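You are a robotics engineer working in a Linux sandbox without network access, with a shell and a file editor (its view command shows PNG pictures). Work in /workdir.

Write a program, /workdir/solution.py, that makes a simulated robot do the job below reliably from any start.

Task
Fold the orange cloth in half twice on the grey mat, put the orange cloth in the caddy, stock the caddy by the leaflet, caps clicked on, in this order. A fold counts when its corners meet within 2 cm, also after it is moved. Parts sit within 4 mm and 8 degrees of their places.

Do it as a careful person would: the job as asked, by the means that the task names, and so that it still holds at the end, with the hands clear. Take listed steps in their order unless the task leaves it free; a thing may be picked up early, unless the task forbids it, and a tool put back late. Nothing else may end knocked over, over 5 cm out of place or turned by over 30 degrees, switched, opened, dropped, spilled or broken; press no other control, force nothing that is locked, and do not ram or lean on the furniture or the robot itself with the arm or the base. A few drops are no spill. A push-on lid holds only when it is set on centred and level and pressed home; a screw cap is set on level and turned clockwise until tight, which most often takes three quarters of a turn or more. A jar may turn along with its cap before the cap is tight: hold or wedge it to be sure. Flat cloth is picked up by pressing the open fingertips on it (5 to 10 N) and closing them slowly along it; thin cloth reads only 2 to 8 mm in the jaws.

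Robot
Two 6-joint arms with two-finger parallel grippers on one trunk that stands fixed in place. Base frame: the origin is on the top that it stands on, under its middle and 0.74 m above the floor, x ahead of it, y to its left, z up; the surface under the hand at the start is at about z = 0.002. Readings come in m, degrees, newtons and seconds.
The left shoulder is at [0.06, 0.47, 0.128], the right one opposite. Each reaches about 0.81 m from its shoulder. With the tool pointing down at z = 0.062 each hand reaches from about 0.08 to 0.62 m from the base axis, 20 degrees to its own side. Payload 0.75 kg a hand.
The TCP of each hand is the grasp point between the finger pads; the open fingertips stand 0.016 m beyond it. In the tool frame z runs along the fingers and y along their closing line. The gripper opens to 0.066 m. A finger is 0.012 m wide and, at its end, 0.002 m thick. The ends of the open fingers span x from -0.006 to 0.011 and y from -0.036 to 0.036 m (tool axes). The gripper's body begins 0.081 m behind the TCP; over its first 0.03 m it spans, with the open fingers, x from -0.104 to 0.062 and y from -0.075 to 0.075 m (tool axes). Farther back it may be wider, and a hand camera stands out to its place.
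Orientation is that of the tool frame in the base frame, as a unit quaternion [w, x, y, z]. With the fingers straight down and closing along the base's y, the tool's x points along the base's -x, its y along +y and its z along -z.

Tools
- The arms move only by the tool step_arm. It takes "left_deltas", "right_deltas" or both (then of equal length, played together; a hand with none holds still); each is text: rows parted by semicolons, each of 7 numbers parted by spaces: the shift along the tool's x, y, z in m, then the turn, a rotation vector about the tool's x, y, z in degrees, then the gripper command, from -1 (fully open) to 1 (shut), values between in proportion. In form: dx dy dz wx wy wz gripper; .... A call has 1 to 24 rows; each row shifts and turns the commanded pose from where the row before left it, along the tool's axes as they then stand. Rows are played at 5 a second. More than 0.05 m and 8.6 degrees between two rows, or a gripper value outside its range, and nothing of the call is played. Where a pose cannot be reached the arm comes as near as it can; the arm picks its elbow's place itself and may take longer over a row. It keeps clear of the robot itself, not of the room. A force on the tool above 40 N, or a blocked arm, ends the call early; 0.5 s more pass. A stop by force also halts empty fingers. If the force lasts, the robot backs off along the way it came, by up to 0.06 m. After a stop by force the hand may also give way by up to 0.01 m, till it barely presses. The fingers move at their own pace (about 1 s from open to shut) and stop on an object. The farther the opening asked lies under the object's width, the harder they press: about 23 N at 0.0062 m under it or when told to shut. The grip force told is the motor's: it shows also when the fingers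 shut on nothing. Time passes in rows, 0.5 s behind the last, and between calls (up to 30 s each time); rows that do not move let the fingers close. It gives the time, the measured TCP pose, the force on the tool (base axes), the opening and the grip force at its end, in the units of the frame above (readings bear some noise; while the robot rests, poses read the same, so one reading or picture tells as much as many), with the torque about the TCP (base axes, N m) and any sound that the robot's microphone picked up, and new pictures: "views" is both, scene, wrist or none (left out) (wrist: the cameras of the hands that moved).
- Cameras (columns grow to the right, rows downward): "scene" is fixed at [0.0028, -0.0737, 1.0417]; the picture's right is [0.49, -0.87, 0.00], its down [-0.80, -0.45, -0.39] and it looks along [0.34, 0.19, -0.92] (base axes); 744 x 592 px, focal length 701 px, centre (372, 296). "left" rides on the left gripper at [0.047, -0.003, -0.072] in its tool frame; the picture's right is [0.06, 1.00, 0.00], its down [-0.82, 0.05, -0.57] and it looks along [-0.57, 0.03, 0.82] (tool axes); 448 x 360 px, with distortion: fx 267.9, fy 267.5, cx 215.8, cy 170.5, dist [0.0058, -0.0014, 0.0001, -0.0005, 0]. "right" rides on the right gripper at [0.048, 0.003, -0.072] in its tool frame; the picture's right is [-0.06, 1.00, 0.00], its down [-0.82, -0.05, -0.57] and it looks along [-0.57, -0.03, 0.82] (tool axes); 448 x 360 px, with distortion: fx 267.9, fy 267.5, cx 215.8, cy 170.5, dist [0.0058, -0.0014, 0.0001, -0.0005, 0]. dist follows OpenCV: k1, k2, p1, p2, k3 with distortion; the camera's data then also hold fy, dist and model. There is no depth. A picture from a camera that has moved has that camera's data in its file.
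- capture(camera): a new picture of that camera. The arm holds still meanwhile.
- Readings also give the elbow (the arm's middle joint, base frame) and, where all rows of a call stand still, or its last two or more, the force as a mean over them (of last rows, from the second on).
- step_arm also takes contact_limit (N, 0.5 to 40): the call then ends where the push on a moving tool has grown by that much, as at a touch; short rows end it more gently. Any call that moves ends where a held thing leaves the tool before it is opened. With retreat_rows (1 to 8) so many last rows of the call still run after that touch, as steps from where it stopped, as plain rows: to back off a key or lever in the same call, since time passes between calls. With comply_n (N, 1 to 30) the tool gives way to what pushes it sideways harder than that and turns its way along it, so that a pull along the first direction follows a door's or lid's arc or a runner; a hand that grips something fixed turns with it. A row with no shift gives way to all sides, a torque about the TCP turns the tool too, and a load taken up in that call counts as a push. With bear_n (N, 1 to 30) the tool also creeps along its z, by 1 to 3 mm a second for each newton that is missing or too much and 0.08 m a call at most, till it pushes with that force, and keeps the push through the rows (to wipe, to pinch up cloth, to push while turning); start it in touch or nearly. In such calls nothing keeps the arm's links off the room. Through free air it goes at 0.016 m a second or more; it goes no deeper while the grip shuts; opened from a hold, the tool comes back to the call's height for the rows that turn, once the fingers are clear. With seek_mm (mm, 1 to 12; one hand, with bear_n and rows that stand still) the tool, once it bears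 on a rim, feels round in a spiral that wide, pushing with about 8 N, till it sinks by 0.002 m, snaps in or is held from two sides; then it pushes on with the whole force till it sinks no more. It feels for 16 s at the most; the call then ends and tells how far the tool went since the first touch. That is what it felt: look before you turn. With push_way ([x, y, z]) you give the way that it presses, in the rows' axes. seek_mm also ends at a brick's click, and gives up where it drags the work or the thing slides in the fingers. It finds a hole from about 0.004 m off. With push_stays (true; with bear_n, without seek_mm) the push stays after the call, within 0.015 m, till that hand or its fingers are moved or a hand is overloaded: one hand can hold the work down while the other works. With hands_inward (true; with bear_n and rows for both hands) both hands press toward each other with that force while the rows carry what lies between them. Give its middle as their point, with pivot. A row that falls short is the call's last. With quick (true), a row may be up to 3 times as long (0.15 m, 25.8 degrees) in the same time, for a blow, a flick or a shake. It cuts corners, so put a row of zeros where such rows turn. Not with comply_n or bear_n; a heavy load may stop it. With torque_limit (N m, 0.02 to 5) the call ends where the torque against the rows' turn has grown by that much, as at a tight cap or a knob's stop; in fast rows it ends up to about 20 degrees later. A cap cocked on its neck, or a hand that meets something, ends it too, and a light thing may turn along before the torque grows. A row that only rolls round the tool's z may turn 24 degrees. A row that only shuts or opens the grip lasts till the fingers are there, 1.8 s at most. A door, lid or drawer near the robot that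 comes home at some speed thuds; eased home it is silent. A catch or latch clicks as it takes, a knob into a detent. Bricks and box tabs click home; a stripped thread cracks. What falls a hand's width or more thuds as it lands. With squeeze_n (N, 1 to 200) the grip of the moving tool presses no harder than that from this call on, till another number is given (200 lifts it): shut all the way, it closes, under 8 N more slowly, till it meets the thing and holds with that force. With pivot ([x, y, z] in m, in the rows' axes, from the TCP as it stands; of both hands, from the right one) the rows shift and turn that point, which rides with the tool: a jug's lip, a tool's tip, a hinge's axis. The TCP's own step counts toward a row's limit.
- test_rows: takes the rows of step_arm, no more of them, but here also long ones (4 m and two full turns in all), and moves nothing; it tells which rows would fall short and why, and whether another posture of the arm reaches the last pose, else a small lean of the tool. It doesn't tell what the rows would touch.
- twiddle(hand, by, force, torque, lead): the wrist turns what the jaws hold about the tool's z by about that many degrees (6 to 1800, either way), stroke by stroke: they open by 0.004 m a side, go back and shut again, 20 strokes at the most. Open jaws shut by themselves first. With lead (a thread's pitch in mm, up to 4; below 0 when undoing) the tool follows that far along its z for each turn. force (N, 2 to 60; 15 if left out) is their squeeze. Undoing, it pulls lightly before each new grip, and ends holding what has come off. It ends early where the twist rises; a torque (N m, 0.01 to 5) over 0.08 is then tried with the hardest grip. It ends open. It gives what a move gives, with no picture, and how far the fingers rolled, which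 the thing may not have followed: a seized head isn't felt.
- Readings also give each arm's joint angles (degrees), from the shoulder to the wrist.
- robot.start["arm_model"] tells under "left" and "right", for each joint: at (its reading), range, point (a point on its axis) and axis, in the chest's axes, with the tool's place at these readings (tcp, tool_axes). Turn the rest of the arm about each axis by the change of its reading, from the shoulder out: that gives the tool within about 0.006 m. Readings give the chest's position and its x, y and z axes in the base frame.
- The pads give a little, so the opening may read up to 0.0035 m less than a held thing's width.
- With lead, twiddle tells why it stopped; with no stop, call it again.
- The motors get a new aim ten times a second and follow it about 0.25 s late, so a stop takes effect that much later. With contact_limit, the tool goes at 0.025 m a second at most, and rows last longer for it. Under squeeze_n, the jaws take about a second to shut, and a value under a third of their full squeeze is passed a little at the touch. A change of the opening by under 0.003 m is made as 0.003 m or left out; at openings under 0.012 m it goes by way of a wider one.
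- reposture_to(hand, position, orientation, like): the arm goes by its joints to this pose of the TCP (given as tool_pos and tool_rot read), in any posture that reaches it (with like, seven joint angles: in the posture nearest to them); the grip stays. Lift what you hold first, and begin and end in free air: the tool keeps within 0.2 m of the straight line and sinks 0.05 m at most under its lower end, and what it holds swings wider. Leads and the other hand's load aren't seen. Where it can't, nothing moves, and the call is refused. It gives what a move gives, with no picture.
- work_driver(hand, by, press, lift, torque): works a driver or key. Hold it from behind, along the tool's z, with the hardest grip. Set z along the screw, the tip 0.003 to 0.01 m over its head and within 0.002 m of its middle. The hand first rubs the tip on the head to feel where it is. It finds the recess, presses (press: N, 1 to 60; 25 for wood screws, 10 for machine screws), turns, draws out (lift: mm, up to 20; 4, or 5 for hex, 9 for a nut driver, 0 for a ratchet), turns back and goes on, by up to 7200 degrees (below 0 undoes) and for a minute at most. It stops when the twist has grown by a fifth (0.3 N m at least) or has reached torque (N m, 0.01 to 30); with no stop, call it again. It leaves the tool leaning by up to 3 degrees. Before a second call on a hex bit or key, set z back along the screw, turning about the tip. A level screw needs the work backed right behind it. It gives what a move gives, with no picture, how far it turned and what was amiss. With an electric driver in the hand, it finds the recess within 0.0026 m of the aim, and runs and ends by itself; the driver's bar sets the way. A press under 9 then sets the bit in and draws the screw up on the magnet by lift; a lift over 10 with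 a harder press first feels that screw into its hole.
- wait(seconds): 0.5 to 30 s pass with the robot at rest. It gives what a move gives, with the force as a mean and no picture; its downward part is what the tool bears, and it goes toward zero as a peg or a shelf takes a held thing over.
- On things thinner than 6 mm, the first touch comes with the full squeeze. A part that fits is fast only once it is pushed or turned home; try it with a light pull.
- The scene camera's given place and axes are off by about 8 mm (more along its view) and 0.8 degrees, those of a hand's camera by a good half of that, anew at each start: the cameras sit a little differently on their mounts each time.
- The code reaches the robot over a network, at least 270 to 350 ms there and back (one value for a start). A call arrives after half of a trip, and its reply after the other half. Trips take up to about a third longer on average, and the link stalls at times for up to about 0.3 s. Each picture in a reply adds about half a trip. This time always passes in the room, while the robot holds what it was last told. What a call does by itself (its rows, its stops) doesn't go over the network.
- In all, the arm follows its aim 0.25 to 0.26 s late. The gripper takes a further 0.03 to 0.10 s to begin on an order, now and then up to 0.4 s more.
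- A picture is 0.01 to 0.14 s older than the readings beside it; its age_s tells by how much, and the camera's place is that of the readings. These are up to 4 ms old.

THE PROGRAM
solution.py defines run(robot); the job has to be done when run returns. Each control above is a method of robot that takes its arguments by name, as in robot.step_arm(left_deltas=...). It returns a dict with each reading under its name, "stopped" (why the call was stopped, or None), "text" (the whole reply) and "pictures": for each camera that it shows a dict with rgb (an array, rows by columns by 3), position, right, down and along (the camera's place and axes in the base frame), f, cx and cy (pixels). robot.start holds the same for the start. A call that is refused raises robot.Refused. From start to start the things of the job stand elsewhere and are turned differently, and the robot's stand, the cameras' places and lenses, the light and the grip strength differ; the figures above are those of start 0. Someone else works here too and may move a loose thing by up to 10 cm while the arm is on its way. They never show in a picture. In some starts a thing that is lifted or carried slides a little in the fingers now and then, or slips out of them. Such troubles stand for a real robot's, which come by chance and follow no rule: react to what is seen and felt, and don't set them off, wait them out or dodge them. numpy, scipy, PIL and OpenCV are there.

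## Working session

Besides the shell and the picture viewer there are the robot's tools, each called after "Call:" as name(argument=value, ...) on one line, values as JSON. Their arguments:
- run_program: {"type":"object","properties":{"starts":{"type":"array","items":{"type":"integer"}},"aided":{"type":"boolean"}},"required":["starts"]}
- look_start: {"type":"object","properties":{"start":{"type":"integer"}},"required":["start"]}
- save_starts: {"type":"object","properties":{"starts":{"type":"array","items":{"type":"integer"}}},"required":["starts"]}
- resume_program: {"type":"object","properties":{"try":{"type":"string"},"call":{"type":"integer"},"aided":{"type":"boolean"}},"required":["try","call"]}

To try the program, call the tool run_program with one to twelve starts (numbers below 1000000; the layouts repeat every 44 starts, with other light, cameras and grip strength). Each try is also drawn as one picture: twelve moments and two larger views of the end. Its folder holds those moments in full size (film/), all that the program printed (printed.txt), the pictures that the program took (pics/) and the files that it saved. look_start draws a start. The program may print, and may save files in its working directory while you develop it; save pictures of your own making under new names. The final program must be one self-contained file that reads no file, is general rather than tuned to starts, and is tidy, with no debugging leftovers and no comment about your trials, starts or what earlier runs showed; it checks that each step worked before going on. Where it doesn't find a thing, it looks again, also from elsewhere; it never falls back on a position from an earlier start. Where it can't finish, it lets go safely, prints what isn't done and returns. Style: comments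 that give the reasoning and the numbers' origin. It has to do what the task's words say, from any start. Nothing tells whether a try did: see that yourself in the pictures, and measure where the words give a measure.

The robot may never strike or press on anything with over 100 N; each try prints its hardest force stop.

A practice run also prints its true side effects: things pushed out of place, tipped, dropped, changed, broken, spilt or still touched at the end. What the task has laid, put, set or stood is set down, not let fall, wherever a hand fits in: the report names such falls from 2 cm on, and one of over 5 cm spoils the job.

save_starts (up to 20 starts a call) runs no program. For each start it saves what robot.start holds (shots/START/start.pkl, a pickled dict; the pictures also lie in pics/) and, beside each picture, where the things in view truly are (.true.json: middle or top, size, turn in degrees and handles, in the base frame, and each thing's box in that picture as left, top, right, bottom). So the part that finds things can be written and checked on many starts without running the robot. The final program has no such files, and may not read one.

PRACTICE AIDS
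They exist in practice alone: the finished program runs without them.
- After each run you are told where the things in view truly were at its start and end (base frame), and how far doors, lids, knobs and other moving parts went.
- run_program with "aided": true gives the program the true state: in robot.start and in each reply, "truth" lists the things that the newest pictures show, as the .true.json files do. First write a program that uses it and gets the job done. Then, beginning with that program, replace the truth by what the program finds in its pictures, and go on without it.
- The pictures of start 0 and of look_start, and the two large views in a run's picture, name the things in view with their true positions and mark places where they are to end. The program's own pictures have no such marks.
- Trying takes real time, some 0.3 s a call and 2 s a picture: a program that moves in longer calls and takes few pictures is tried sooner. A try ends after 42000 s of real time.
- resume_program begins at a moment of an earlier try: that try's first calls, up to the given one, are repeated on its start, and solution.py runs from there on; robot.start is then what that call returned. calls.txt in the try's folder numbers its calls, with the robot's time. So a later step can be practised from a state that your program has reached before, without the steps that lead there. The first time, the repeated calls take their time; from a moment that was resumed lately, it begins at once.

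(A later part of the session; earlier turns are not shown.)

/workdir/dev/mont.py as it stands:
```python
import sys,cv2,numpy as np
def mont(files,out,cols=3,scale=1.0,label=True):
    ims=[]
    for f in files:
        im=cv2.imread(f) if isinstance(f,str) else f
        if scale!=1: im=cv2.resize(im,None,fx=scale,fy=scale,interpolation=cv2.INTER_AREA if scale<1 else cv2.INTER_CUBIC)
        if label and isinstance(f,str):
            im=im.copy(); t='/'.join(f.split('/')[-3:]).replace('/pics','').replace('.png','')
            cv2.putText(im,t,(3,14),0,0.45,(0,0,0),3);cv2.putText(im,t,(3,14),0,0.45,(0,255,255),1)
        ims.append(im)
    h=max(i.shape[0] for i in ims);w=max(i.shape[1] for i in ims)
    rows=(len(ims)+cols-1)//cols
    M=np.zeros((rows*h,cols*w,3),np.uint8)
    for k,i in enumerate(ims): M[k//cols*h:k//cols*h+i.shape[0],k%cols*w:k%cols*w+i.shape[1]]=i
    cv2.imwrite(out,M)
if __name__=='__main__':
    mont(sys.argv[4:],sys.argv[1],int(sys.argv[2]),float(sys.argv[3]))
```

View /workdir/dev/v/a.png

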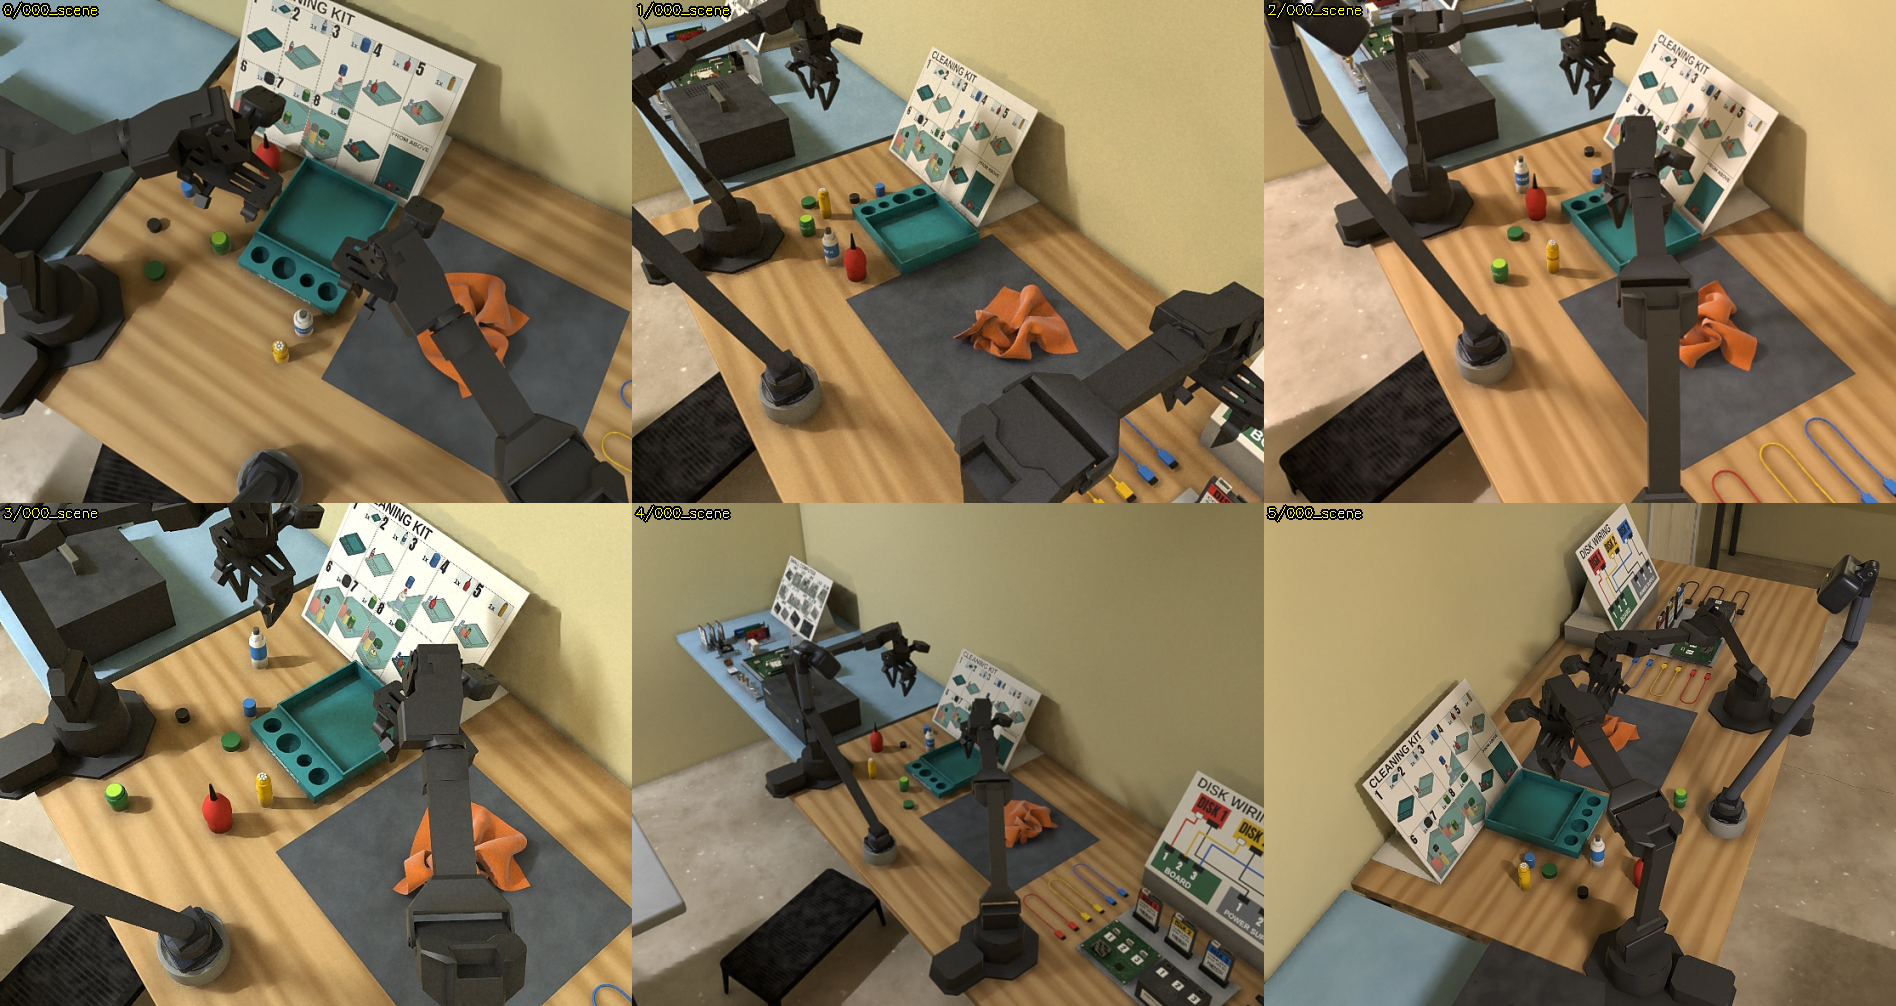

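View /workdir/dev/v/b.png

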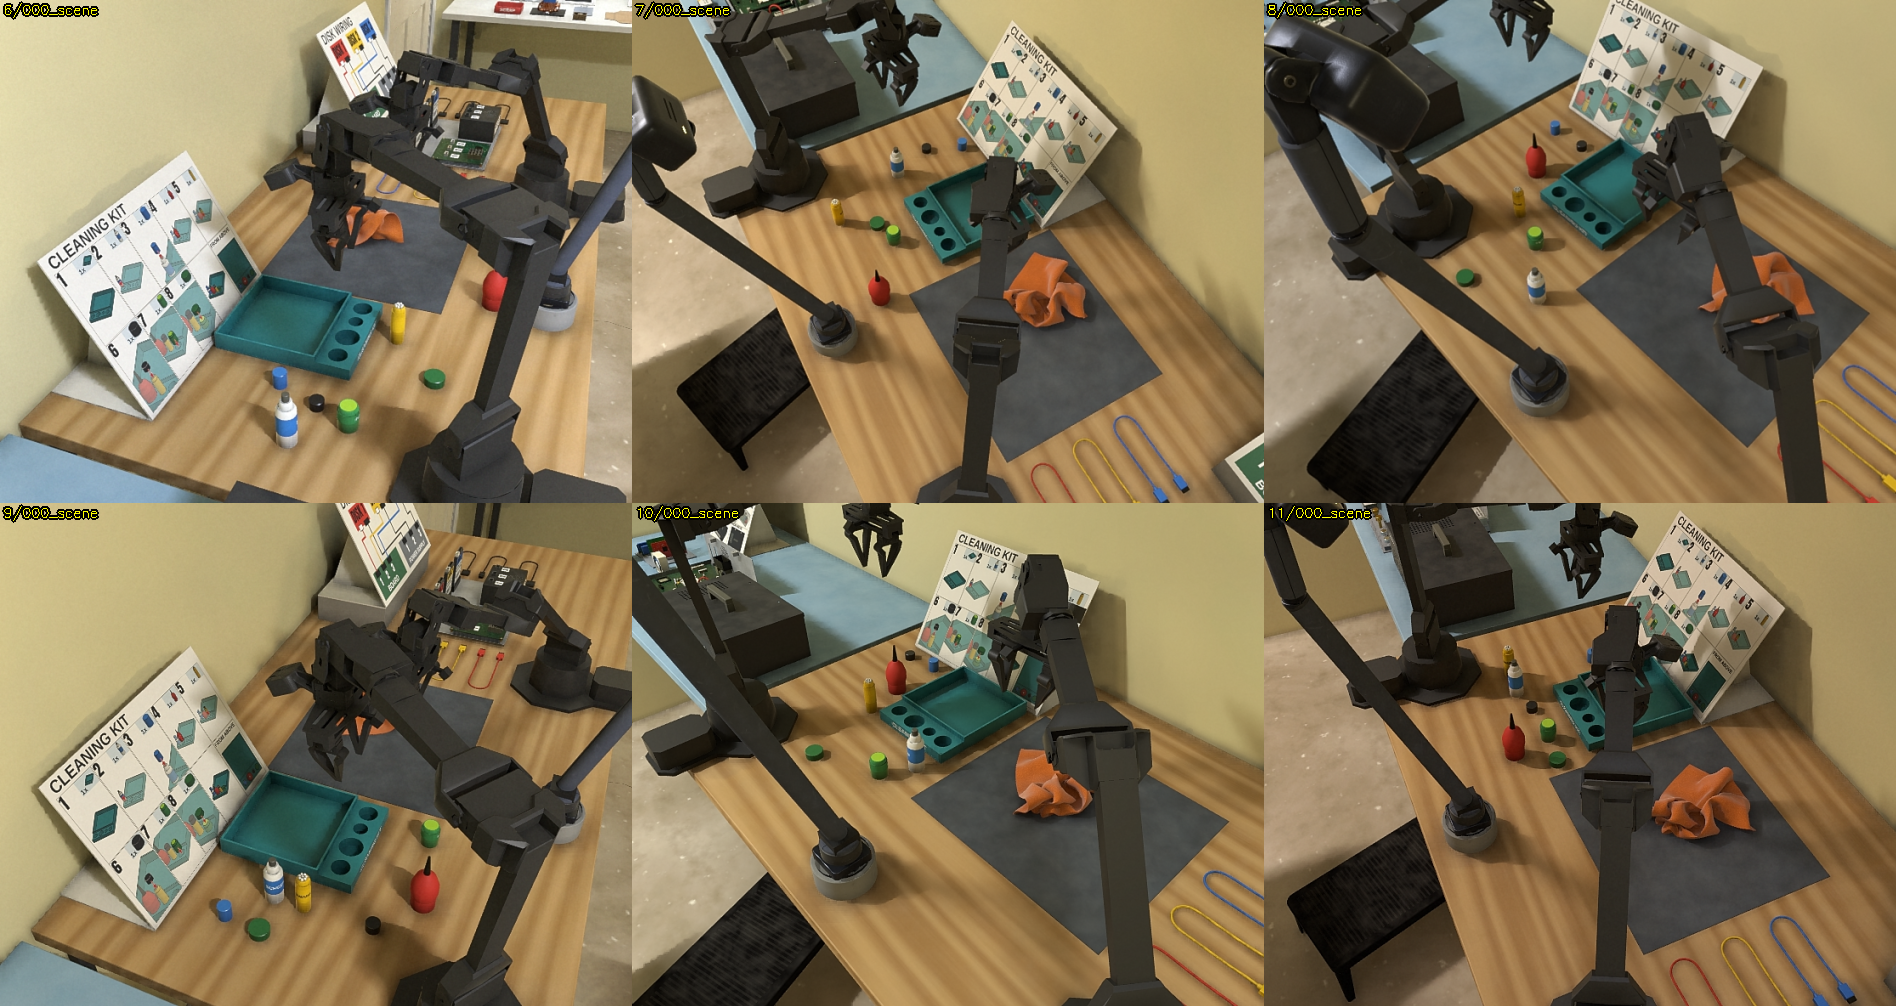

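```bash
cd /workdir; python3 -c "
import json,pickle,numpy as np
for s in range(20):
    T={}
    for c in ['scene','left','right']:
        for t in json.load(open(f'shots/{s}/pics/000_{c}.true.json'))['things']: T[t['name']]=t
    d=pickle.load(open(f'shots/{s}/start.pkl','rb'))
    print('==',s,'L',d['left_tool_pos'],'R',d['right_tool_pos'],'cam',d['pictures']['scene']['position'],d['pictures']['scene']['f'],'sh',d['arm_model']['left']['point'][1],d['arm_model']['right']['point'][1],d['chest position'])
    for n in ['grey mat','teal cleaning caddy','leaflet','caddy']:
        t=T.get(n)
        if t: print('  ',n,t.get('centre',t.get('top')),t['size'],t['yaw'],end=';')
    print()
    print('  ',' '.join(f\"{n.split()[0]}{n.split()[-1]}{t['centre'][:2]}\" for n,t in T.items() if n.split()[0] in('white','red','yellow','green','blue','black')))
    t=T['orange cloth'];print('   cloth',t['centre'],t['own_corners'],t['top_z'],t['lies_open'])
"
```

```text
== 0 L [0.2809, 0.2151, 0.2905] R [0.2877, -0.0249, 0.212] cam [ 0.0028 -0.0737  1.0417] 701.4 sh [0.06, 0.47, 0.0] [0.06, -0.47, 0.0] [0.0002, 0.0, 0.1281]
   grey mat [0.375, -0.195, 0.002] [0.416, 0.376] -90.0;   teal cleaning caddy [0.415, 0.15, 0.017] [0.2, 0.25, 0.034] -90.0;   leaflet [0.644, 0.235, 0.133] [0.42, 0.193, 0.265] -90.0;   caddy [0.446, 0.15, 0.004] [0.192, 0.18] -90.0;
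   whitebottle[0.246, 0.084] redblower[0.496, 0.309] yellowtube[0.184, 0.092] greenpot[0.306, 0.296] bluecap[0.372, 0.416] blackcap[0.277, 0.429] greenlid[0.203, 0.375]
   cloth [0.381, -0.173, 0.019] [[0.276, -0.209, 0.003], [0.348, -0.218, 0.003], [0.462, -0.253, 0.005], [0.412, -0.032, 0.004]] 0.055 0.42
== 1 L [0.3145, 0.476, 0.2871] R [0.3958, -0.4695, 0.2031] cam [-0.1198 -0.6382  0.8695] 682.7 sh [0.06, 0.47, 0.0] [0.06, -0.47, 0.0] [0.0002, 0.0001, 0.1281]
   caddy [0.422, 0.25, 0.005] [0.192, 0.18] 178.0;
   whitebottle[0.216, 0.284] redblower[0.239, 0.215] yellowtube[0.275, 0.441] greenpot[0.213, 0.407] bluecap[0.427, 0.448] blackcap[0.36, 0.459] greenlid[0.258, 0.507] blueplug[0.451, -0.445] yellowplug[0.306, -0.445] bluelead[0.427, -0.353] yellowlead[0.33, -0.353]
   cloth [0.406, -0.093, 0.021] [[0.305, -0.051, 0.013], [0.358, -0.102, 0.003], [0.484, -0.205, 0.005], [0.478, 0.008, 0.005]] 0.073 0.36
== 2 L [0.4104, 0.3462, 0.2508] R [0.2884, -0.0152, 0.2134] cam [-0.2162 -0.7632  1.0169] 813.3 sh [0.06, 0.47, 0.0] [0.06, -0.47, 0.0] [-0.0, -0.0, 0.1279]
   grey mat [0.375, -0.145, 0.002] [0.416, 0.376] -90.0;   teal cleaning caddy [0.424, 0.183, 0.018] [0.2, 0.25, 0.034] -180.0;   leaflet [0.643, 0.285, 0.133] [0.42, 0.193, 0.265] -90.0;   caddy [0.424, 0.152, 0.005] [0.192, 0.18] -180.0;
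   whitebottle[0.282, 0.415] redblower[0.268, 0.318] yellowtube[0.219, 0.145] greenpot[0.115, 0.179] bluecap[0.449, 0.357] blackcap[0.487, 0.46] greenlid[0.197, 0.28]
   cloth [0.379, -0.15, 0.021] [[0.29, -0.101, 0.022], [0.33, -0.17, 0.003], [0.401, -0.257, 0.003], [0.48, -0.06, 0.021]] 0.059 0.28
== 3 L [0.3171, 0.2728, 0.3075] R [0.3515, -0.0357, 0.212] cam [-0.0471 -0.3701  0.9353] 741.0 sh [0.06, 0.47, 0.0] [0.06, -0.47, 0.0] [-0.0, -0.0, 0.128]
   grey mat [0.375, -0.145, 0.002] [0.416, 0.376] -90.0;   teal cleaning caddy [0.415, 0.2, 0.017] [0.2, 0.25, 0.034] -90.0;   leaflet [0.644, 0.285, 0.133] [0.42, 0.193, 0.265] -90.0;   caddy [0.446, 0.2, 0.004] [0.192, 0.18] -90.0;
   whitebottle[0.4, 0.433] redblower[0.142, 0.165] yellowtube[0.227, 0.153] greenpot[0.025, 0.302] bluecap[0.314, 0.337] blackcap[0.206, 0.402] greenlid[0.246, 0.295]
   cloth [0.403, -0.126, 0.019] [[0.294, -0.099, 0.003], [0.356, -0.157, 0.003], [0.468, -0.224, 0.005], [0.468, -0.012, 0.004]] 0.057 0.37
== 4 L [0.2894, 0.3028, 0.3317] R [0.3528, -0.0299, 0.2053] cam [-0.7369 -1.33    1.4431] 813.3 sh [0.06, 0.47, 0.0] [0.06, -0.47, 0.0] [0.0001, 0.0, 0.1279]
   grey mat [0.375, -0.145, 0.002] [0.416, 0.376] -90.0;   teal cleaning caddy [0.415, 0.2, 0.017] [0.2, 0.25, 0.034] -90.0;   leaflet [0.644, 0.285, 0.133] [0.42, 0.193, 0.265] -90.0;   caddy [0.446, 0.2, 0.004] [0.192, 0.18] -90.0;
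   whitebottle[0.431, 0.341] redblower[0.281, 0.462] yellowtube[0.182, 0.332] greenpot[0.23, 0.213] bluecap[0.486, 0.443] blackcap[0.367, 0.422] greenlid[0.192, 0.132]
   cloth [0.421, -0.167, 0.018] [[0.313, -0.2, 0.003], [0.39, -0.211, 0.003], [0.505, -0.234, 0.003], [0.436, -0.023, 0.004]] 0.059 0.4
== 5 L [0.3147, 0.2762, 0.3174] R [0.3478, -0.0595, 0.2118] cam [-0.1294  1.2093  1.267 ] 813.3 sh [0.06, 0.47, 0.0] [0.06, -0.47, 0.0] [0.0, -0.0001, 0.128]
   grey mat [0.375, -0.195, 0.002] [0.416, 0.376] -90.0;   teal cleaning caddy [0.415, 0.15, 0.017] [0.2, 0.25, 0.034] -90.0;   leaflet [0.644, 0.235, 0.133] [0.42, 0.193, 0.265] -90.0;   caddy [0.446, 0.15, 0.004] [0.192, 0.18] -90.0;
   whitebottle[0.244, 0.242] redblower[0.126, 0.255] yellowtube[0.368, 0.372] greenpot[0.124, -0.021] bluecap[0.388, 0.309] blackcap[0.239, 0.339] greenlid[0.335, 0.313]
   cloth [0.409, -0.186, 0.019] [[0.304, -0.223, 0.003], [0.385, -0.245, 0.003], [0.477, -0.261, 0.003], [0.405, -0.045, 0.004]] 0.056 0.36
== 6 L [0.3142, 0.2757, 0.2391] R [0.2859, -0.037, 0.2431] cam [0.03   1.1285 0.7889] 813.3 sh [0.06, 0.47, 0.0] [0.06, -0.47, 0.0] [-0.0001, 0.0001, 0.128]
   grey mat [0.375, -0.145, 0.002] [0.416, 0.376] -90.0;   teal cleaning caddy [0.415, 0.2, 0.017] [0.2, 0.25, 0.034] -90.0;   leaflet [0.644, 0.285, 0.133] [0.42, 0.193, 0.265] -90.0;   caddy [0.446, 0.2, 0.004] [0.192, 0.18] -90.0;
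   whitebottle[0.336, 0.458] redblower[0.099, 0.003] yellowtube[0.244, 0.17] greenpot[0.26, 0.397] bluecap[0.395, 0.348] blackcap[0.32, 0.375] greenlid[0.157, 0.254]
   cloth [0.42, -0.181, 0.022] [[0.317, -0.161, 0.005], [0.371, -0.217, 0.003], [0.516, -0.263, 0.003], [0.473, -0.078, 0.012]] 0.065 0.29
== 7 L [0.3043, 0.2879, 0.3352] R [0.3466, -0.0653, 0.2117] cam [-0.0707 -0.6224  1.2016] 719.7 sh [0.06, 0.47, 0.0] [0.06, -0.47, 0.0] [0.0002, 0.0, 0.1281]
   grey mat [0.375, -0.195, 0.002] [0.416, 0.376] -90.0;   teal cleaning caddy [0.415, 0.15, 0.017] [0.2, 0.25, 0.034] -90.0;   leaflet [0.644, 0.235, 0.133] [0.42, 0.193, 0.265] -90.0;   caddy [0.446, 0.15, 0.004] [0.192, 0.18] -90.0;
   whitebottle[0.321, 0.346] redblower[0.127, 0.036] yellowtube[0.129, 0.275] greenpot[0.221, 0.163] bluecap[0.509, 0.346] blackcap[0.422, 0.383] greenlid[0.205, 0.223]
   cloth [0.429, -0.137, 0.02] [[0.321, -0.098, 0.007], [0.382, -0.161, 0.003], [0.505, -0.222, 0.003], [0.495, -0.025, 0.004]] 0.061 0.34
== 8 L [0.3627, 0.4708, 0.2932] R [0.2892, 0.005, 0.2118] cam [-0.2088 -0.3443  0.9132] 655.1 sh [0.06, 0.47, 0.0] [0.06, -0.47, 0.0] [0.0001, 0.0001, 0.1278]
   grey mat [0.375, -0.095, 0.002] [0.416, 0.376] -90.0;   teal cleaning caddy [0.415, 0.25, 0.017] [0.2, 0.25, 0.034] -90.0;   leaflet [0.644, 0.335, 0.133] [0.42, 0.193, 0.265] -90.0;   caddy [0.446, 0.25, 0.004] [0.192, 0.18] -90.0;
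   whitebottle[0.117, 0.15] redblower[0.337, 0.418] yellowtube[0.229, 0.344] greenpot[0.199, 0.255] bluecap[0.462, 0.497] blackcap[0.47, 0.409] greenlid[0.038, 0.28]
   cloth [0.424, -0.127, 0.02] [[0.327, -0.078, 0.004], [0.379, -0.151, 0.003], [0.483, -0.235, 0.007], [0.49, -0.015, 0.004]] 0.054 0.37
== 9 L [0.3143, 0.2754, 0.2801] R [0.2891, 0.009, 0.2126] cam [0.0439 1.0081 0.9381] 813.3 sh [0.06, 0.47, 0.0] [0.06, -0.47, 0.0] [-0.0002, 0.0, 0.1282]
   grey mat [0.375, -0.145, 0.002] [0.416, 0.376] -90.0;   teal cleaning caddy [0.415, 0.2, 0.017] [0.2, 0.25, 0.034] -90.0;   leaflet [0.65, 0.283, 0.133] [0.42, 0.193, 0.265] -90.0;   caddy [0.446, 0.2, 0.004] [0.192, 0.18] -90.0;
   whitebottle[0.407, 0.355] redblower[0.173, 0.272] yellowtube[0.353, 0.356] greenpot[0.201, 0.131] bluecap[0.465, 0.422] blackcap[0.233, 0.351] greenlid[0.399, 0.429]
   cloth [0.41, -0.216, 0.02] [[0.303, -0.185, 0.003], [0.367, -0.243, 0.003], [0.485, -0.309, 0.005], [0.464, -0.093, 0.004]] 0.057 0.38
== 10 L [0.3757, 0.3934, 0.2954] R [0.3514, -0.0318, 0.212] cam [-0.2439 -0.5129  0.7177] 649.2 sh [0.06, 0.47, 0.0] [0.06, -0.47, 0.0] [0.0001, -0.0002, 0.128]
   grey mat [0.375, -0.145, 0.002] [0.416, 0.376] -90.0;   teal cleaning caddy [0.415, 0.2, 0.017] [0.2, 0.25, 0.034] -90.0;   leaflet [0.644, 0.285, 0.133] [0.42, 0.193, 0.265] -90.0;   caddy [0.446, 0.2, 0.004] [0.192, 0.18] -90.0;
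   whitebottle[0.247, 0.122] redblower[0.387, 0.364] yellowtube[0.295, 0.338] greenpot[0.183, 0.157] bluecap[0.509, 0.375] blackcap[0.501, 0.456] greenlid[0.12, 0.289]
   cloth [0.404, -0.106, 0.019] [[0.293, -0.09, 0.003], [0.357, -0.139, 0.003], [0.496, -0.185, 0.005], [0.439, 0.023, 0.004]] 0.058 0.4
== 11 L [0.3542, 0.305, 0.2712] R [0.2887, -0.004, 0.2115] cam [-0.1328 -0.8006  1.0785] 813.3 sh [0.06, 0.47, 0.0] [0.06, -0.47, 0.0] [-0.0001, -0.0001, 0.1281]
   grey mat [0.375, -0.145, 0.002] [0.416, 0.376] -90.0;   teal cleaning caddy [0.415, 0.2, 0.017] [0.2, 0.25, 0.034] -90.0;   leaflet [0.644, 0.285, 0.133] [0.42, 0.193, 0.265] -90.0;   caddy [0.446, 0.2, 0.004] [0.192, 0.18] -90.0;
   whitebottle[0.214, 0.332] redblower[0.145, 0.156] yellowtube[0.223, 0.4] greenpot[0.228, 0.173] bluecap[0.42, 0.369] blackcap[0.226, 0.266] greenlid[0.218, 0.099]
   cloth [0.409, -0.131, 0.02] [[0.308, -0.095, 0.003], [0.364, -0.154, 0.003], [0.497, -0.215, 0.004], [0.466, -0.018, 0.004]] 0.057 0.35
== 12 L [0.383, 0.4027, 0.2829] R [0.3953, -0.4705, 0.2032] cam [-0.0741 -0.614   0.7907] 694.6 sh [0.06, 0.47, 0.0] [0.06, -0.47, 0.0] [-0.0001, -0.0001, 0.128]
   grey mat [0.375, -0.145, 0.002] [0.416, 0.376] -90.0;   teal cleaning caddy [0.415, 0.2, 0.017] [0.2, 0.25, 0.034] -90.0;   caddy [0.446, 0.2, 0.004] [0.192, 0.18] -90.0;
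   whitebottle[0.34, 0.369] redblower[0.231, 0.41] yellowtube[0.161, 0.14] greenpot[0.129, 0.253] bluecap[0.439, 0.373] blackcap[0.331, 0.432] greenlid[0.438, 0.433] bluelead[0.427, -0.453] yellowlead[0.33, -0.453] blueplug[0.451, -0.545] yellowplug[0.354, -0.545]
   cloth [0.424, -0.208, 0.021] [[0.34, -0.151, 0.019], [0.372, -0.226, 0.003], [0.445, -0.31, 0.004], [0.482, -0.122, 0.003]] 0.057 0.26
== 13 L [0.379, 0.2651, 0.2137] R [0.2875, -0.0257, 0.2121] cam [ 0.0809 -0.1426  1.0726] 702.7 sh [0.06, 0.47, 0.0] [0.06, -0.47, 0.0] [-0.0001, -0.0, 0.1279]
   grey mat [0.375, -0.145, 0.002] [0.416, 0.376] -90.0;   teal cleaning caddy [0.415, 0.2, 0.017] [0.2, 0.25, 0.034] -90.0;   leaflet [0.644, 0.285, 0.133] [0.42, 0.193, 0.265] -90.0;   caddy [0.446, 0.2, 0.004] [0.192, 0.18] -90.0;
   whitebottle[0.508, 0.342] redblower[0.03, 0.262] yellowtube[0.096, -0.011] greenpot[0.445, 0.343] bluecap[0.314, 0.339] blackcap[0.409, 0.42] greenlid[0.191, 0.188]
   cloth [0.429, -0.126, 0.021] [[0.334, -0.089, 0.017], [0.381, -0.143, 0.003], [0.457, -0.232, 0.003], [0.437, -0.041, 0.016]] 0.058 0.26
== 14 L [0.3185, 0.2706, 0.2652] R [0.2871, -0.0288, 0.2128] cam [0.0564 1.1253 0.8423] 813.3 sh [0.06, 0.47, 0.0] [0.06, -0.47, 0.0] [-0.0002, 0.0001, 0.1279]
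   grey mat [0.375, -0.145, 0.002] [0.416, 0.376] -90.0;   teal cleaning caddy [0.394, 0.126, 0.018] [0.2, 0.25, 0.034] 175.0;   leaflet [0.644, 0.285, 0.133] [0.42, 0.193, 0.265] -90.0;   caddy [0.391, 0.095, 0.006] [0.192, 0.18] 175.0;
   whitebottle[0.225, 0.374] redblower[0.207, 0.256] yellowtube[0.145, 0.233] greenpot[0.122, 0.07] bluecap[0.506, 0.376] blackcap[0.437, 0.395] greenlid[0.277, 0.302]
   cloth [0.43, -0.206, 0.019] [[0.321, -0.177, 0.003], [0.379, -0.245, 0.003], [0.508, -0.305, 0.003], [0.496, -0.087, 0.004]] 0.056 0.39
== 15 L [0.2942, 0.3512, 0.3352] R [0.3956, -0.4691, 0.2034] cam [-0.1204 -0.6059  0.9382] 631.8 sh [0.06, 0.47, 0.0] [0.06, -0.47, 0.0] [-0.0001, -0.0001, 0.1279]
   grey mat [0.375, -0.095, 0.002] [0.416, 0.376] -90.0;   caddy [0.446, 0.25, 0.004] [0.192, 0.18] -90.0;
   whitebottle[0.094, 0.263] redblower[0.191, 0.324] yellowtube[0.229, 0.169] greenpot[0.135, -0.003] bluecap[0.415, 0.391] blackcap[0.197, 0.395] greenlid[0.218, 0.48] blueplug[0.451, -0.495] yellowplug[0.306, -0.495] bluelead[0.427, -0.403] yellowlead[0.33, -0.403]
   cloth [0.406, -0.023, 0.017] [[0.298, -0.047, 0.003], [0.38, -0.063, 0.003], [0.497, -0.08, 0.004], [0.396, 0.115, 0.004]] 0.051 0.4
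== 16 L [0.2769, 0.2205, 0.3172] R [0.3499, -0.0449, 0.2122] cam [-0.4681 -0.6732  1.0187] 813.3 sh [0.06, 0.47, 0.0] [0.06, -0.47, 0.0] [0.0, 0.0, 0.128]
   grey mat [0.375, -0.195, 0.002] [0.416, 0.376] -90.0;   teal cleaning caddy [0.415, 0.15, 0.017] [0.2, 0.25, 0.034] -90.0;   leaflet [0.644, 0.235, 0.133] [0.42, 0.193, 0.265] -90.0;   caddy [0.446, 0.15, 0.004] [0.192, 0.18] -90.0;
   whitebottle[0.178, 0.119] redblower[0.194, 0.211] yellowtube[0.373, 0.363] greenpot[0.124, -0.024] bluecap[0.482, 0.393] blackcap[0.297, 0.325] greenlid[0.182, 0.293]
   cloth [0.408, -0.164, 0.02] [[0.301, -0.169, 0.004], [0.377, -0.2, 0.003], [0.516, -0.221, 0.005], [0.405, -0.029, 0.004]] 0.057 0.39
== 17 L [0.3956, 0.3615, 0.234] R [0.3957, -0.4707, 0.2035] cam [-0.382  -1.2522  1.1796] 813.3 sh [0.06, 0.47, 0.0] [0.06, -0.47, 0.0] [-0.0, -0.0001, 0.1278]
   caddy [0.446, 0.25, 0.004] [0.192, 0.18] -90.0;
   whitebottle[0.24, 0.187] redblower[0.48, 0.435] yellowtube[0.109, 0.022] greenpot[0.255, 0.382] bluecap[0.481, 0.493] blackcap[0.355, 0.419] greenlid[0.165, 0.356] blueplug[0.451, -0.495] yellowplug[0.306, -0.495] bluelead[0.427, -0.403] yellowlead[0.33, -0.403] redplug[0.257, -0.495]
   cloth [0.431, -0.144, 0.02] [[0.323, -0.104, 0.007], [0.384, -0.169, 0.003], [0.5, -0.24, 0.006], [0.483, -0.03, 0.004]] 0.066 0.35
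== 18 L [0.2881, 0.3038, 0.3302] R [0.3953, -0.4692, 0.2036] cam [-0.24   -0.6137  0.7159] 696.6 sh [0.06, 0.47, 0.0] [0.06, -0.47, 0.0] [-0.0, 0.0, 0.1279]
   caddy [0.39, 0.202, 0.005] [0.192, 0.18] 2.0;
   whitebottle[0.208, 0.289] redblower[0.247, 0.454] yellowtube[0.282, 0.337] greenpot[0.119, 0.102] bluecap[0.377, 0.333] blackcap[0.425, 0.337] greenlid[0.415, 0.394] bluelead[0.427, -0.453] blueplug[0.451, -0.545] yellowlead[0.33, -0.453] yellowplug[0.306, -0.545] redlead[0.233, -0.453]
   cloth [0.396, -0.167, 0.018] [[0.287, -0.156, 0.003], [0.351, -0.202, 0.003], [0.452, -0.263, 0.004], [0.459, -0.04, 0.004]] 0.055 0.4
== 19 L [0.339, 0.2438, 0.251] R [0.3512, -0.0404, 0.212] cam [-0.2209 -0.7112  1.1847] 813.3 sh [0.06, 0.47, 0.0] [0.06, -0.47, 0.0] [0.0, -0.0001, 0.1279]
   grey mat [0.375, -0.145, 0.002] [0.416, 0.376] -90.0;   teal cleaning caddy [0.415, 0.2, 0.017] [0.2, 0.25, 0.034] -90.0;   leaflet [0.646, 0.323, 0.133] [0.42, 0.193, 0.265] -91.0;   caddy [0.446, 0.2, 0.004] [0.192, 0.18] -90.0;
   whitebottle[0.115, 0.132] redblower[0.319, 0.417] yellowtube[0.143, 0.303] greenpot[0.108, -0.019] bluecap[0.404, 0.346] blackcap[0.237, 0.303] greenlid[0.232, 0.108]
   cloth [0.435, -0.107, 0.019] [[0.325, -0.107, 0.003], [0.399, -0.138, 0.003], [0.526, -0.192, 0.005], [0.466, 0.023, 0.004]] 0.051 0.38
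```

```bash
cd /workdir; python3 dev/mont.py dev/v/a.png 4 1 shots/{0,1,2,3,4,5,6,7,8,9,10,11}/pics/000_left.png; python3 dev/mont.py dev/v/b.png 4 1 shots/{0,1,2,3,4,5,6,7,8,9,10,11}/pics/000_right.png
```

```text
(no output)
```

View /workdir/dev/v/a.png

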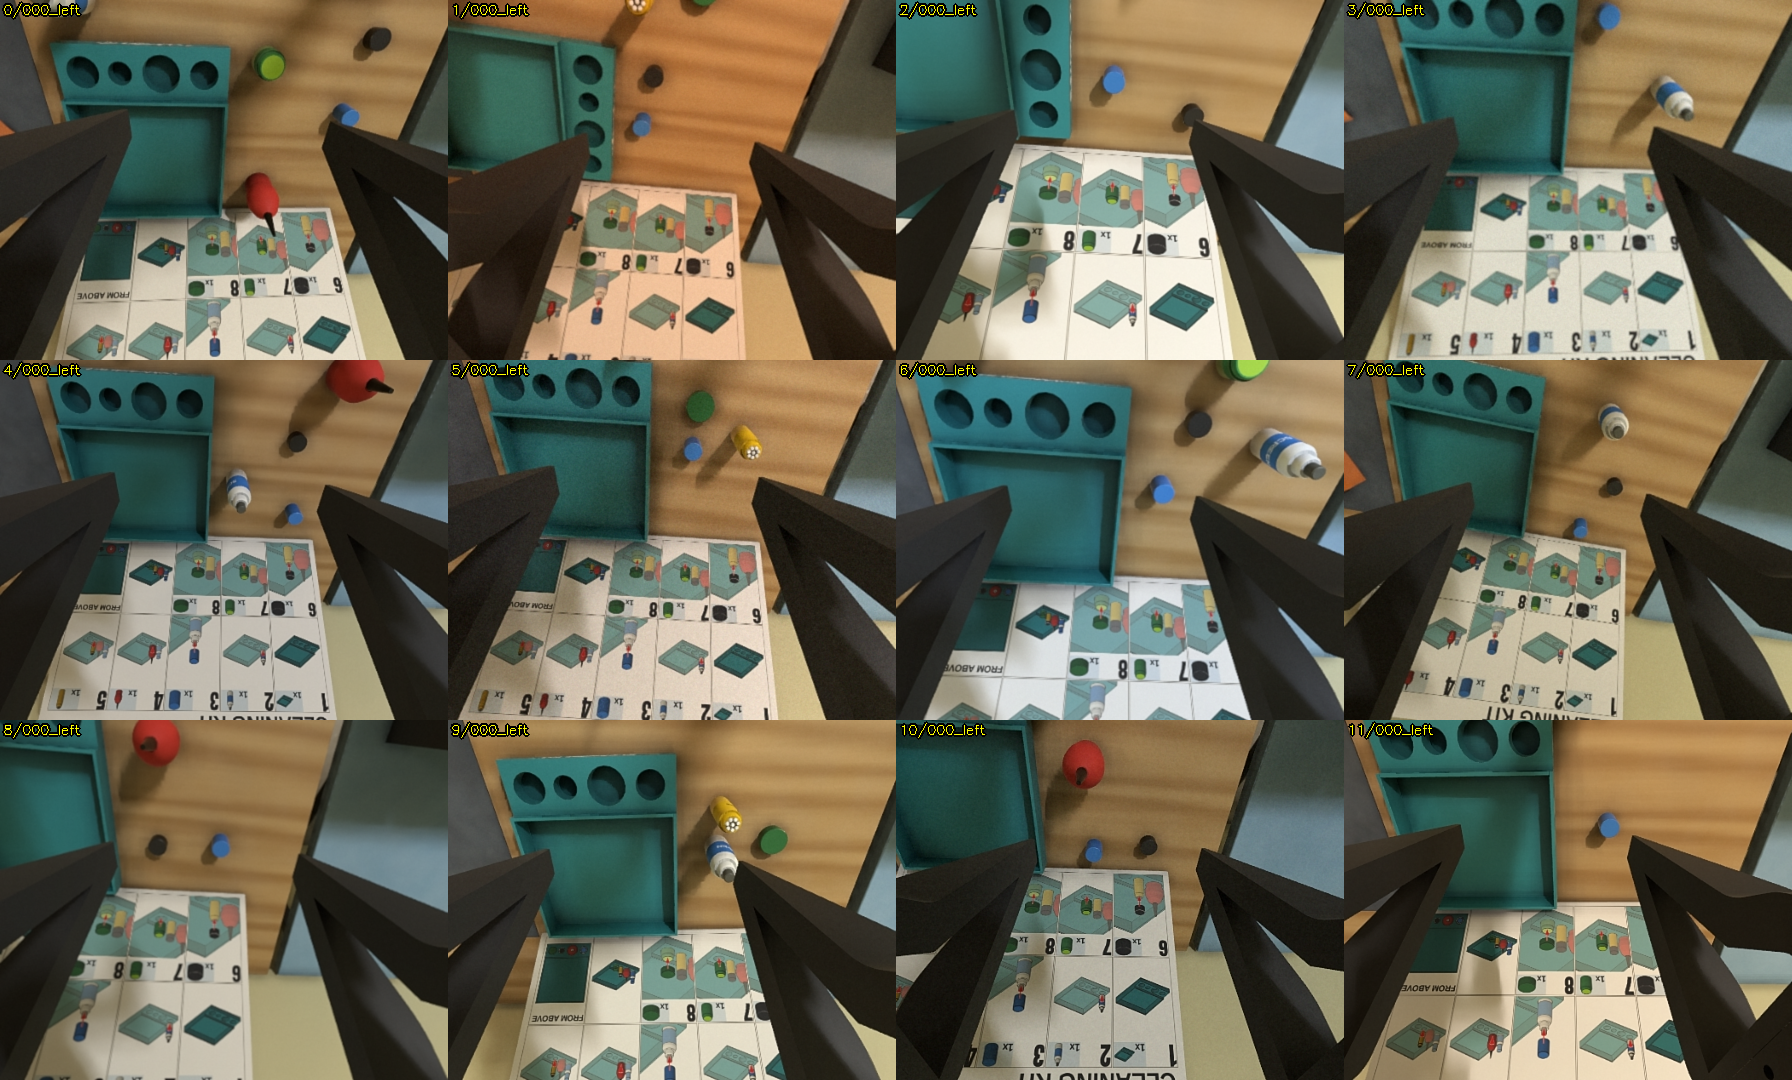

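```bash
cd /workdir; cat > solution.py <<'E'
import numpy as np, pickle, os, time
from scipy.spatial.transform import Rotation as Rot
def q2R(q): return Rot.from_quat([q[1],q[2],q[3],q[0]]).as_matrix()
DOWN=np.diag([-1.,1,-1])
def Rz(a): return Rot.from_euler('z',a,degrees=True).as_matrix()
def Ry(a): return Rot.from_euler('y',a,degrees=True).as_matrix()
def run(robot):
    print(os.getcwd(), os.listdir('.'), [a for a in dir(robot) if not a.startswith('_')])
    log=[]
    r=robot.start
    cmd={h:[np.array(r[h+'_tool_pos']),q2R(r[h+'_tool_rot'])] for h in('left','right')}
    def go(h,p,R,g=-1,views='none',**kw):
        p0,R0=cmd[h];p=np.array(p,float)
        rv=Rot.from_matrix(R0.T@R).as_rotvec(degrees=True)
        n=int(max(1,np.ceil(np.linalg.norm(p-p0)/0.03),np.ceil(np.linalg.norm(rv)/8)))
        rows=[];Rc=R0
        for i in range(n):
            d=Rc.T@(p-p0)/n
            rows.append(' '.join('%.5f'%v for v in [*d,*(rv/n),g]));Rc=Rc@Rot.from_rotvec(rv/n,degrees=True).as_matrix()
        t=time.time()
        r=robot.step_arm(**{h+'_deltas':';'.join(rows)},views=views,**kw)
        cmd[h]=[p,R]
        m=np.array(r[h+'_tool_pos']);Rm=q2R(r[h+'_tool_rot'])
        print(h,'cmd',p,'err mm',np.round((m-p)*1000,1),'rot',np.round(Rot.from_matrix(Rm@R.T).as_rotvec(degrees=True),2),'F',r[h+'_contact_force'],'t',r['time_s'],r['stopped'],'real %.1f'%(time.time()-t))
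        log.append(r)
        return r
    p,R=cmd['left']
    for i in range(3): r=go('left',p,R)
    print(r['text'],list(r.keys()))
    go('left',p+[0,0,.05],R);go('left',p+[0,0,.05],R);go('left',p,R);go('left',p,R)
    for i in range(5): go('left',p+[0.002*(i+1),0,0],R)
    for i in range(5): go('left',p+[0.01,0.002*(i+1),0],R)
    for i in range(5): go('left',p+[0.01,0.01,0.002*(i+1)],R)
    go('right',[0.3,-0.2,0.25],Ry(25)@DOWN,views='wrist')
    go('left',[0.35,0.15,0.18],Ry(-30)@DOWN,views='wrist')
    go('left',[0.42,0.3,0.2],Ry(-30)@DOWN,views='wrist')
    go('left',[0.42,0.17,0.2],Ry(-30)@DOWN,views='wrist')
    go('left',[0.3,0.2,0.25],Ry(25)@DOWN,views='wrist')
    go('left',[0.3,0.15,0.1],DOWN,views='wrist')
    go('left',[0.306,0.296,0.08],DOWN,views='wrist')
    go('left',[0.246,0.084,0.14],DOWN,views='wrist')
    r=go('left',[0.184,0.092,0.12],DOWN,views='both')
    print(r['text'],list(r.keys()),r.get('truth'))
    pickle.dump(log,open('log.pkl','wb'))
E
```

```text
(no output)
```

Call:
run_program(starts=[0], aided=true)

```text
start 0: the program ran to its end; ended at 42 s after 31 calls; force stops 0; side effects: none; picture: runs/002_start0/film.png
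truly, at the start (base frame, m): orange cloth middle [0.381, -0.173, 0.019], its own corners [[0.276, -0.209, 0.003], [0.348, -0.218, 0.003], [0.462, -0.253, 0.005], [0.412, -0.032, 0.004]], 42% lying open; grey mat top [0.375, -0.195, 0.002], turned -90.0 degrees; caddy top [0.446, 0.15, 0.004], turned -90.0 degrees; white spray bottle middle [0.246, 0.084, 0.048], turned -31.0 degrees; red air blower middle [0.496, 0.309, 0.059], turned -15.0 degrees; yellow swab tube middle [0.184, 0.092, 0.039], turned -4.0 degrees; green putty pot middle [0.306, 0.296, 0.022], turned 154.0 degrees; blue bottle cap middle [0.372, 0.416, 0.015], turned -125.0 degrees; black tube cap middle [0.277, 0.429, 0.009], turned 158.0 degrees; green pot lid middle [0.203, 0.375, 0.008], turned 68.0 degrees; teal cleaning caddy middle [0.415, 0.15, 0.017], turned -90.0 degrees; leaflet middle [0.644, 0.235, 0.133], turned -90.0 degrees
truly, at the end (base frame, m): orange cloth middle [0.381, -0.173, 0.019], its own corners [[0.276, -0.209, 0.003], [0.348, -0.218, 0.003], [0.462, -0.253, 0.005], [0.412, -0.032, 0.004]], 42% lying open; grey mat top [0.375, -0.195, 0.002], turned -90.0 degrees; caddy top [0.446, 0.15, 0.004], turned -90.0 degrees; white spray bottle middle [0.246, 0.084, 0.048], turned -31.0 degrees; red air blower middle [0.496, 0.309, 0.059], turned -15.0 degrees; yellow swab tube middle [0.184, 0.092, 0.039], turned -4.0 degrees; green putty pot middle [0.306, 0.296, 0.022], turned 154.0 degrees; blue bottle cap middle [0.372, 0.416, 0.015], turned -125.0 degrees; black tube cap middle [0.277, 0.429, 0.009], turned 158.0 degrees; teal cleaning caddy middle [0.415, 0.15, 0.017], turned -90.0 degrees; yellow data lead middle [0.33, -0.503, 0.002]; red data lead middle [0.233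, -0.503, 0.002]; blue data lead middle [0.427, -0.503, 0.002]
topped', 'text', 'time_s', 'left_tool_pos', 'left_tool_rot', 'left_contact_force', 'left_torque', 'left_opening', 'left_grasp_force', 'left_joint angles', 'left_elbow', 'right_tool_pos', 'right_tool_rot', 'right_contact_force', 'right_torque', 'right_opening', 'right_grasp_force', 'right_joint angles', 'right_elbow', "left joints allow a turn about the tool's z of", 'chest position', 'chest axes', 'truth', 'pictures'] [{'name': 'orange cloth', 'centre': [0.381, -0.173, 0.019], 'corners': [[0.462, -0.253, 0.005], [0.499, -0.151, 0.007], [0.412, -0.032, 0.004], [0.276, -0.209, 0.003]], 'top_z': 0.055, 'own_corners': [[0.276, -0.209, 0.003], [0.348, -0.218, 0.003], [0.462, -0.253, 0.005], [0.412, -0.032, 0.004]], 'lies_open': 0.42}, {'name': 'grey mat', 'top': [0.375, -0.195, 0.002], 'size': [0.416, 0.376], 'yaw': -90.0}, {'name': 'caddy', 'top': [0.446, 0.15, 0.004], 'size': [0.192, 0.18], 'yaw': -90.0}, {'name': 'white spray bottle', 'centre': [0.246, 0.084, 0.048], 'size': [0.032, 0.032, 0.096], 'yaw': -31.0, 'tilt': 0, 'foot_top_z': [0.0, 0.096]}, {'name': 'red air blower', 'centre': [0.496, 0.309, 0.059], 'size': [0.047, 0.047, 0.118], 'yaw': -15.0, 'tilt': 0, 'foot_top_z': [0.0, 0.118]}, {'name': 'yellow swab tube', 'centre': [0.184, 0.092, 0.039], 'size': [0.025, 0.025, 0.077], 'yaw': -4.0, 'tilt': 0, 'foot_top_z': [0.0, 0.077]}, {'name': 'green putty pot', 'centre': [0.306, 0.296, 0.022], 'size': [0.034, 0.034, 0.044], 'yaw': 154.0, 'tilt': 0, 'foot_top_z': [0.0, 0.044]}, {'name': 'blue bottle cap', 'centre': [0.372, 0.416, 0.015], 'size': [0.024, 0.024, 0.029], 'yaw': -125.0, 'tilt': 0, 'foot_top_z': [0.0, 0.029]}, {'name': 'black tube cap', 'centre': [0.277, 0.429, 0.009], 'size': [0.026, 0.026, 0.017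], 'yaw': 158.0, 'tilt': 0, 'foot_top_z': [0.0, 0.017]}, {'name': 'teal cleaning caddy', 'centre': [0.415, 0.15, 0.017], 'size': [0.2, 0.25, 0.034], 'yaw': -90.0, 'tilt': 0, 'foot_top_z': [0.0, 0.034]}, {'name': 'yellow data lead', 'centre': [0.33, -0.503, 0.002], 'corners': [[0.306, -0.577, 0.004], [0.354, -0.577, 0.004], [0.346, -0.443, 0.002], [0.313, -0.443, 0.002]], 'top_z': 0.005}, {'name': 'red data lead', 'centre': [0.233, -0.503, 0.002], 'corners': [[0.209, -0.577, 0.004], [0.257, -0.577, 0.004], [0.249, -0.443, 0.002], [0.216, -0.443, 0.002]], 'top_z': 0.005}, {'name': 'blue data lead', 'centre': [0.427, -0.503, 0.002], 'corners': [[0.403, -0.577, 0.004], [0.451, -0.577, 0.004], [0.443, -0.443, 0.002], [0.41, -0.443, 0.002]], 'top_z': 0.005}]
```

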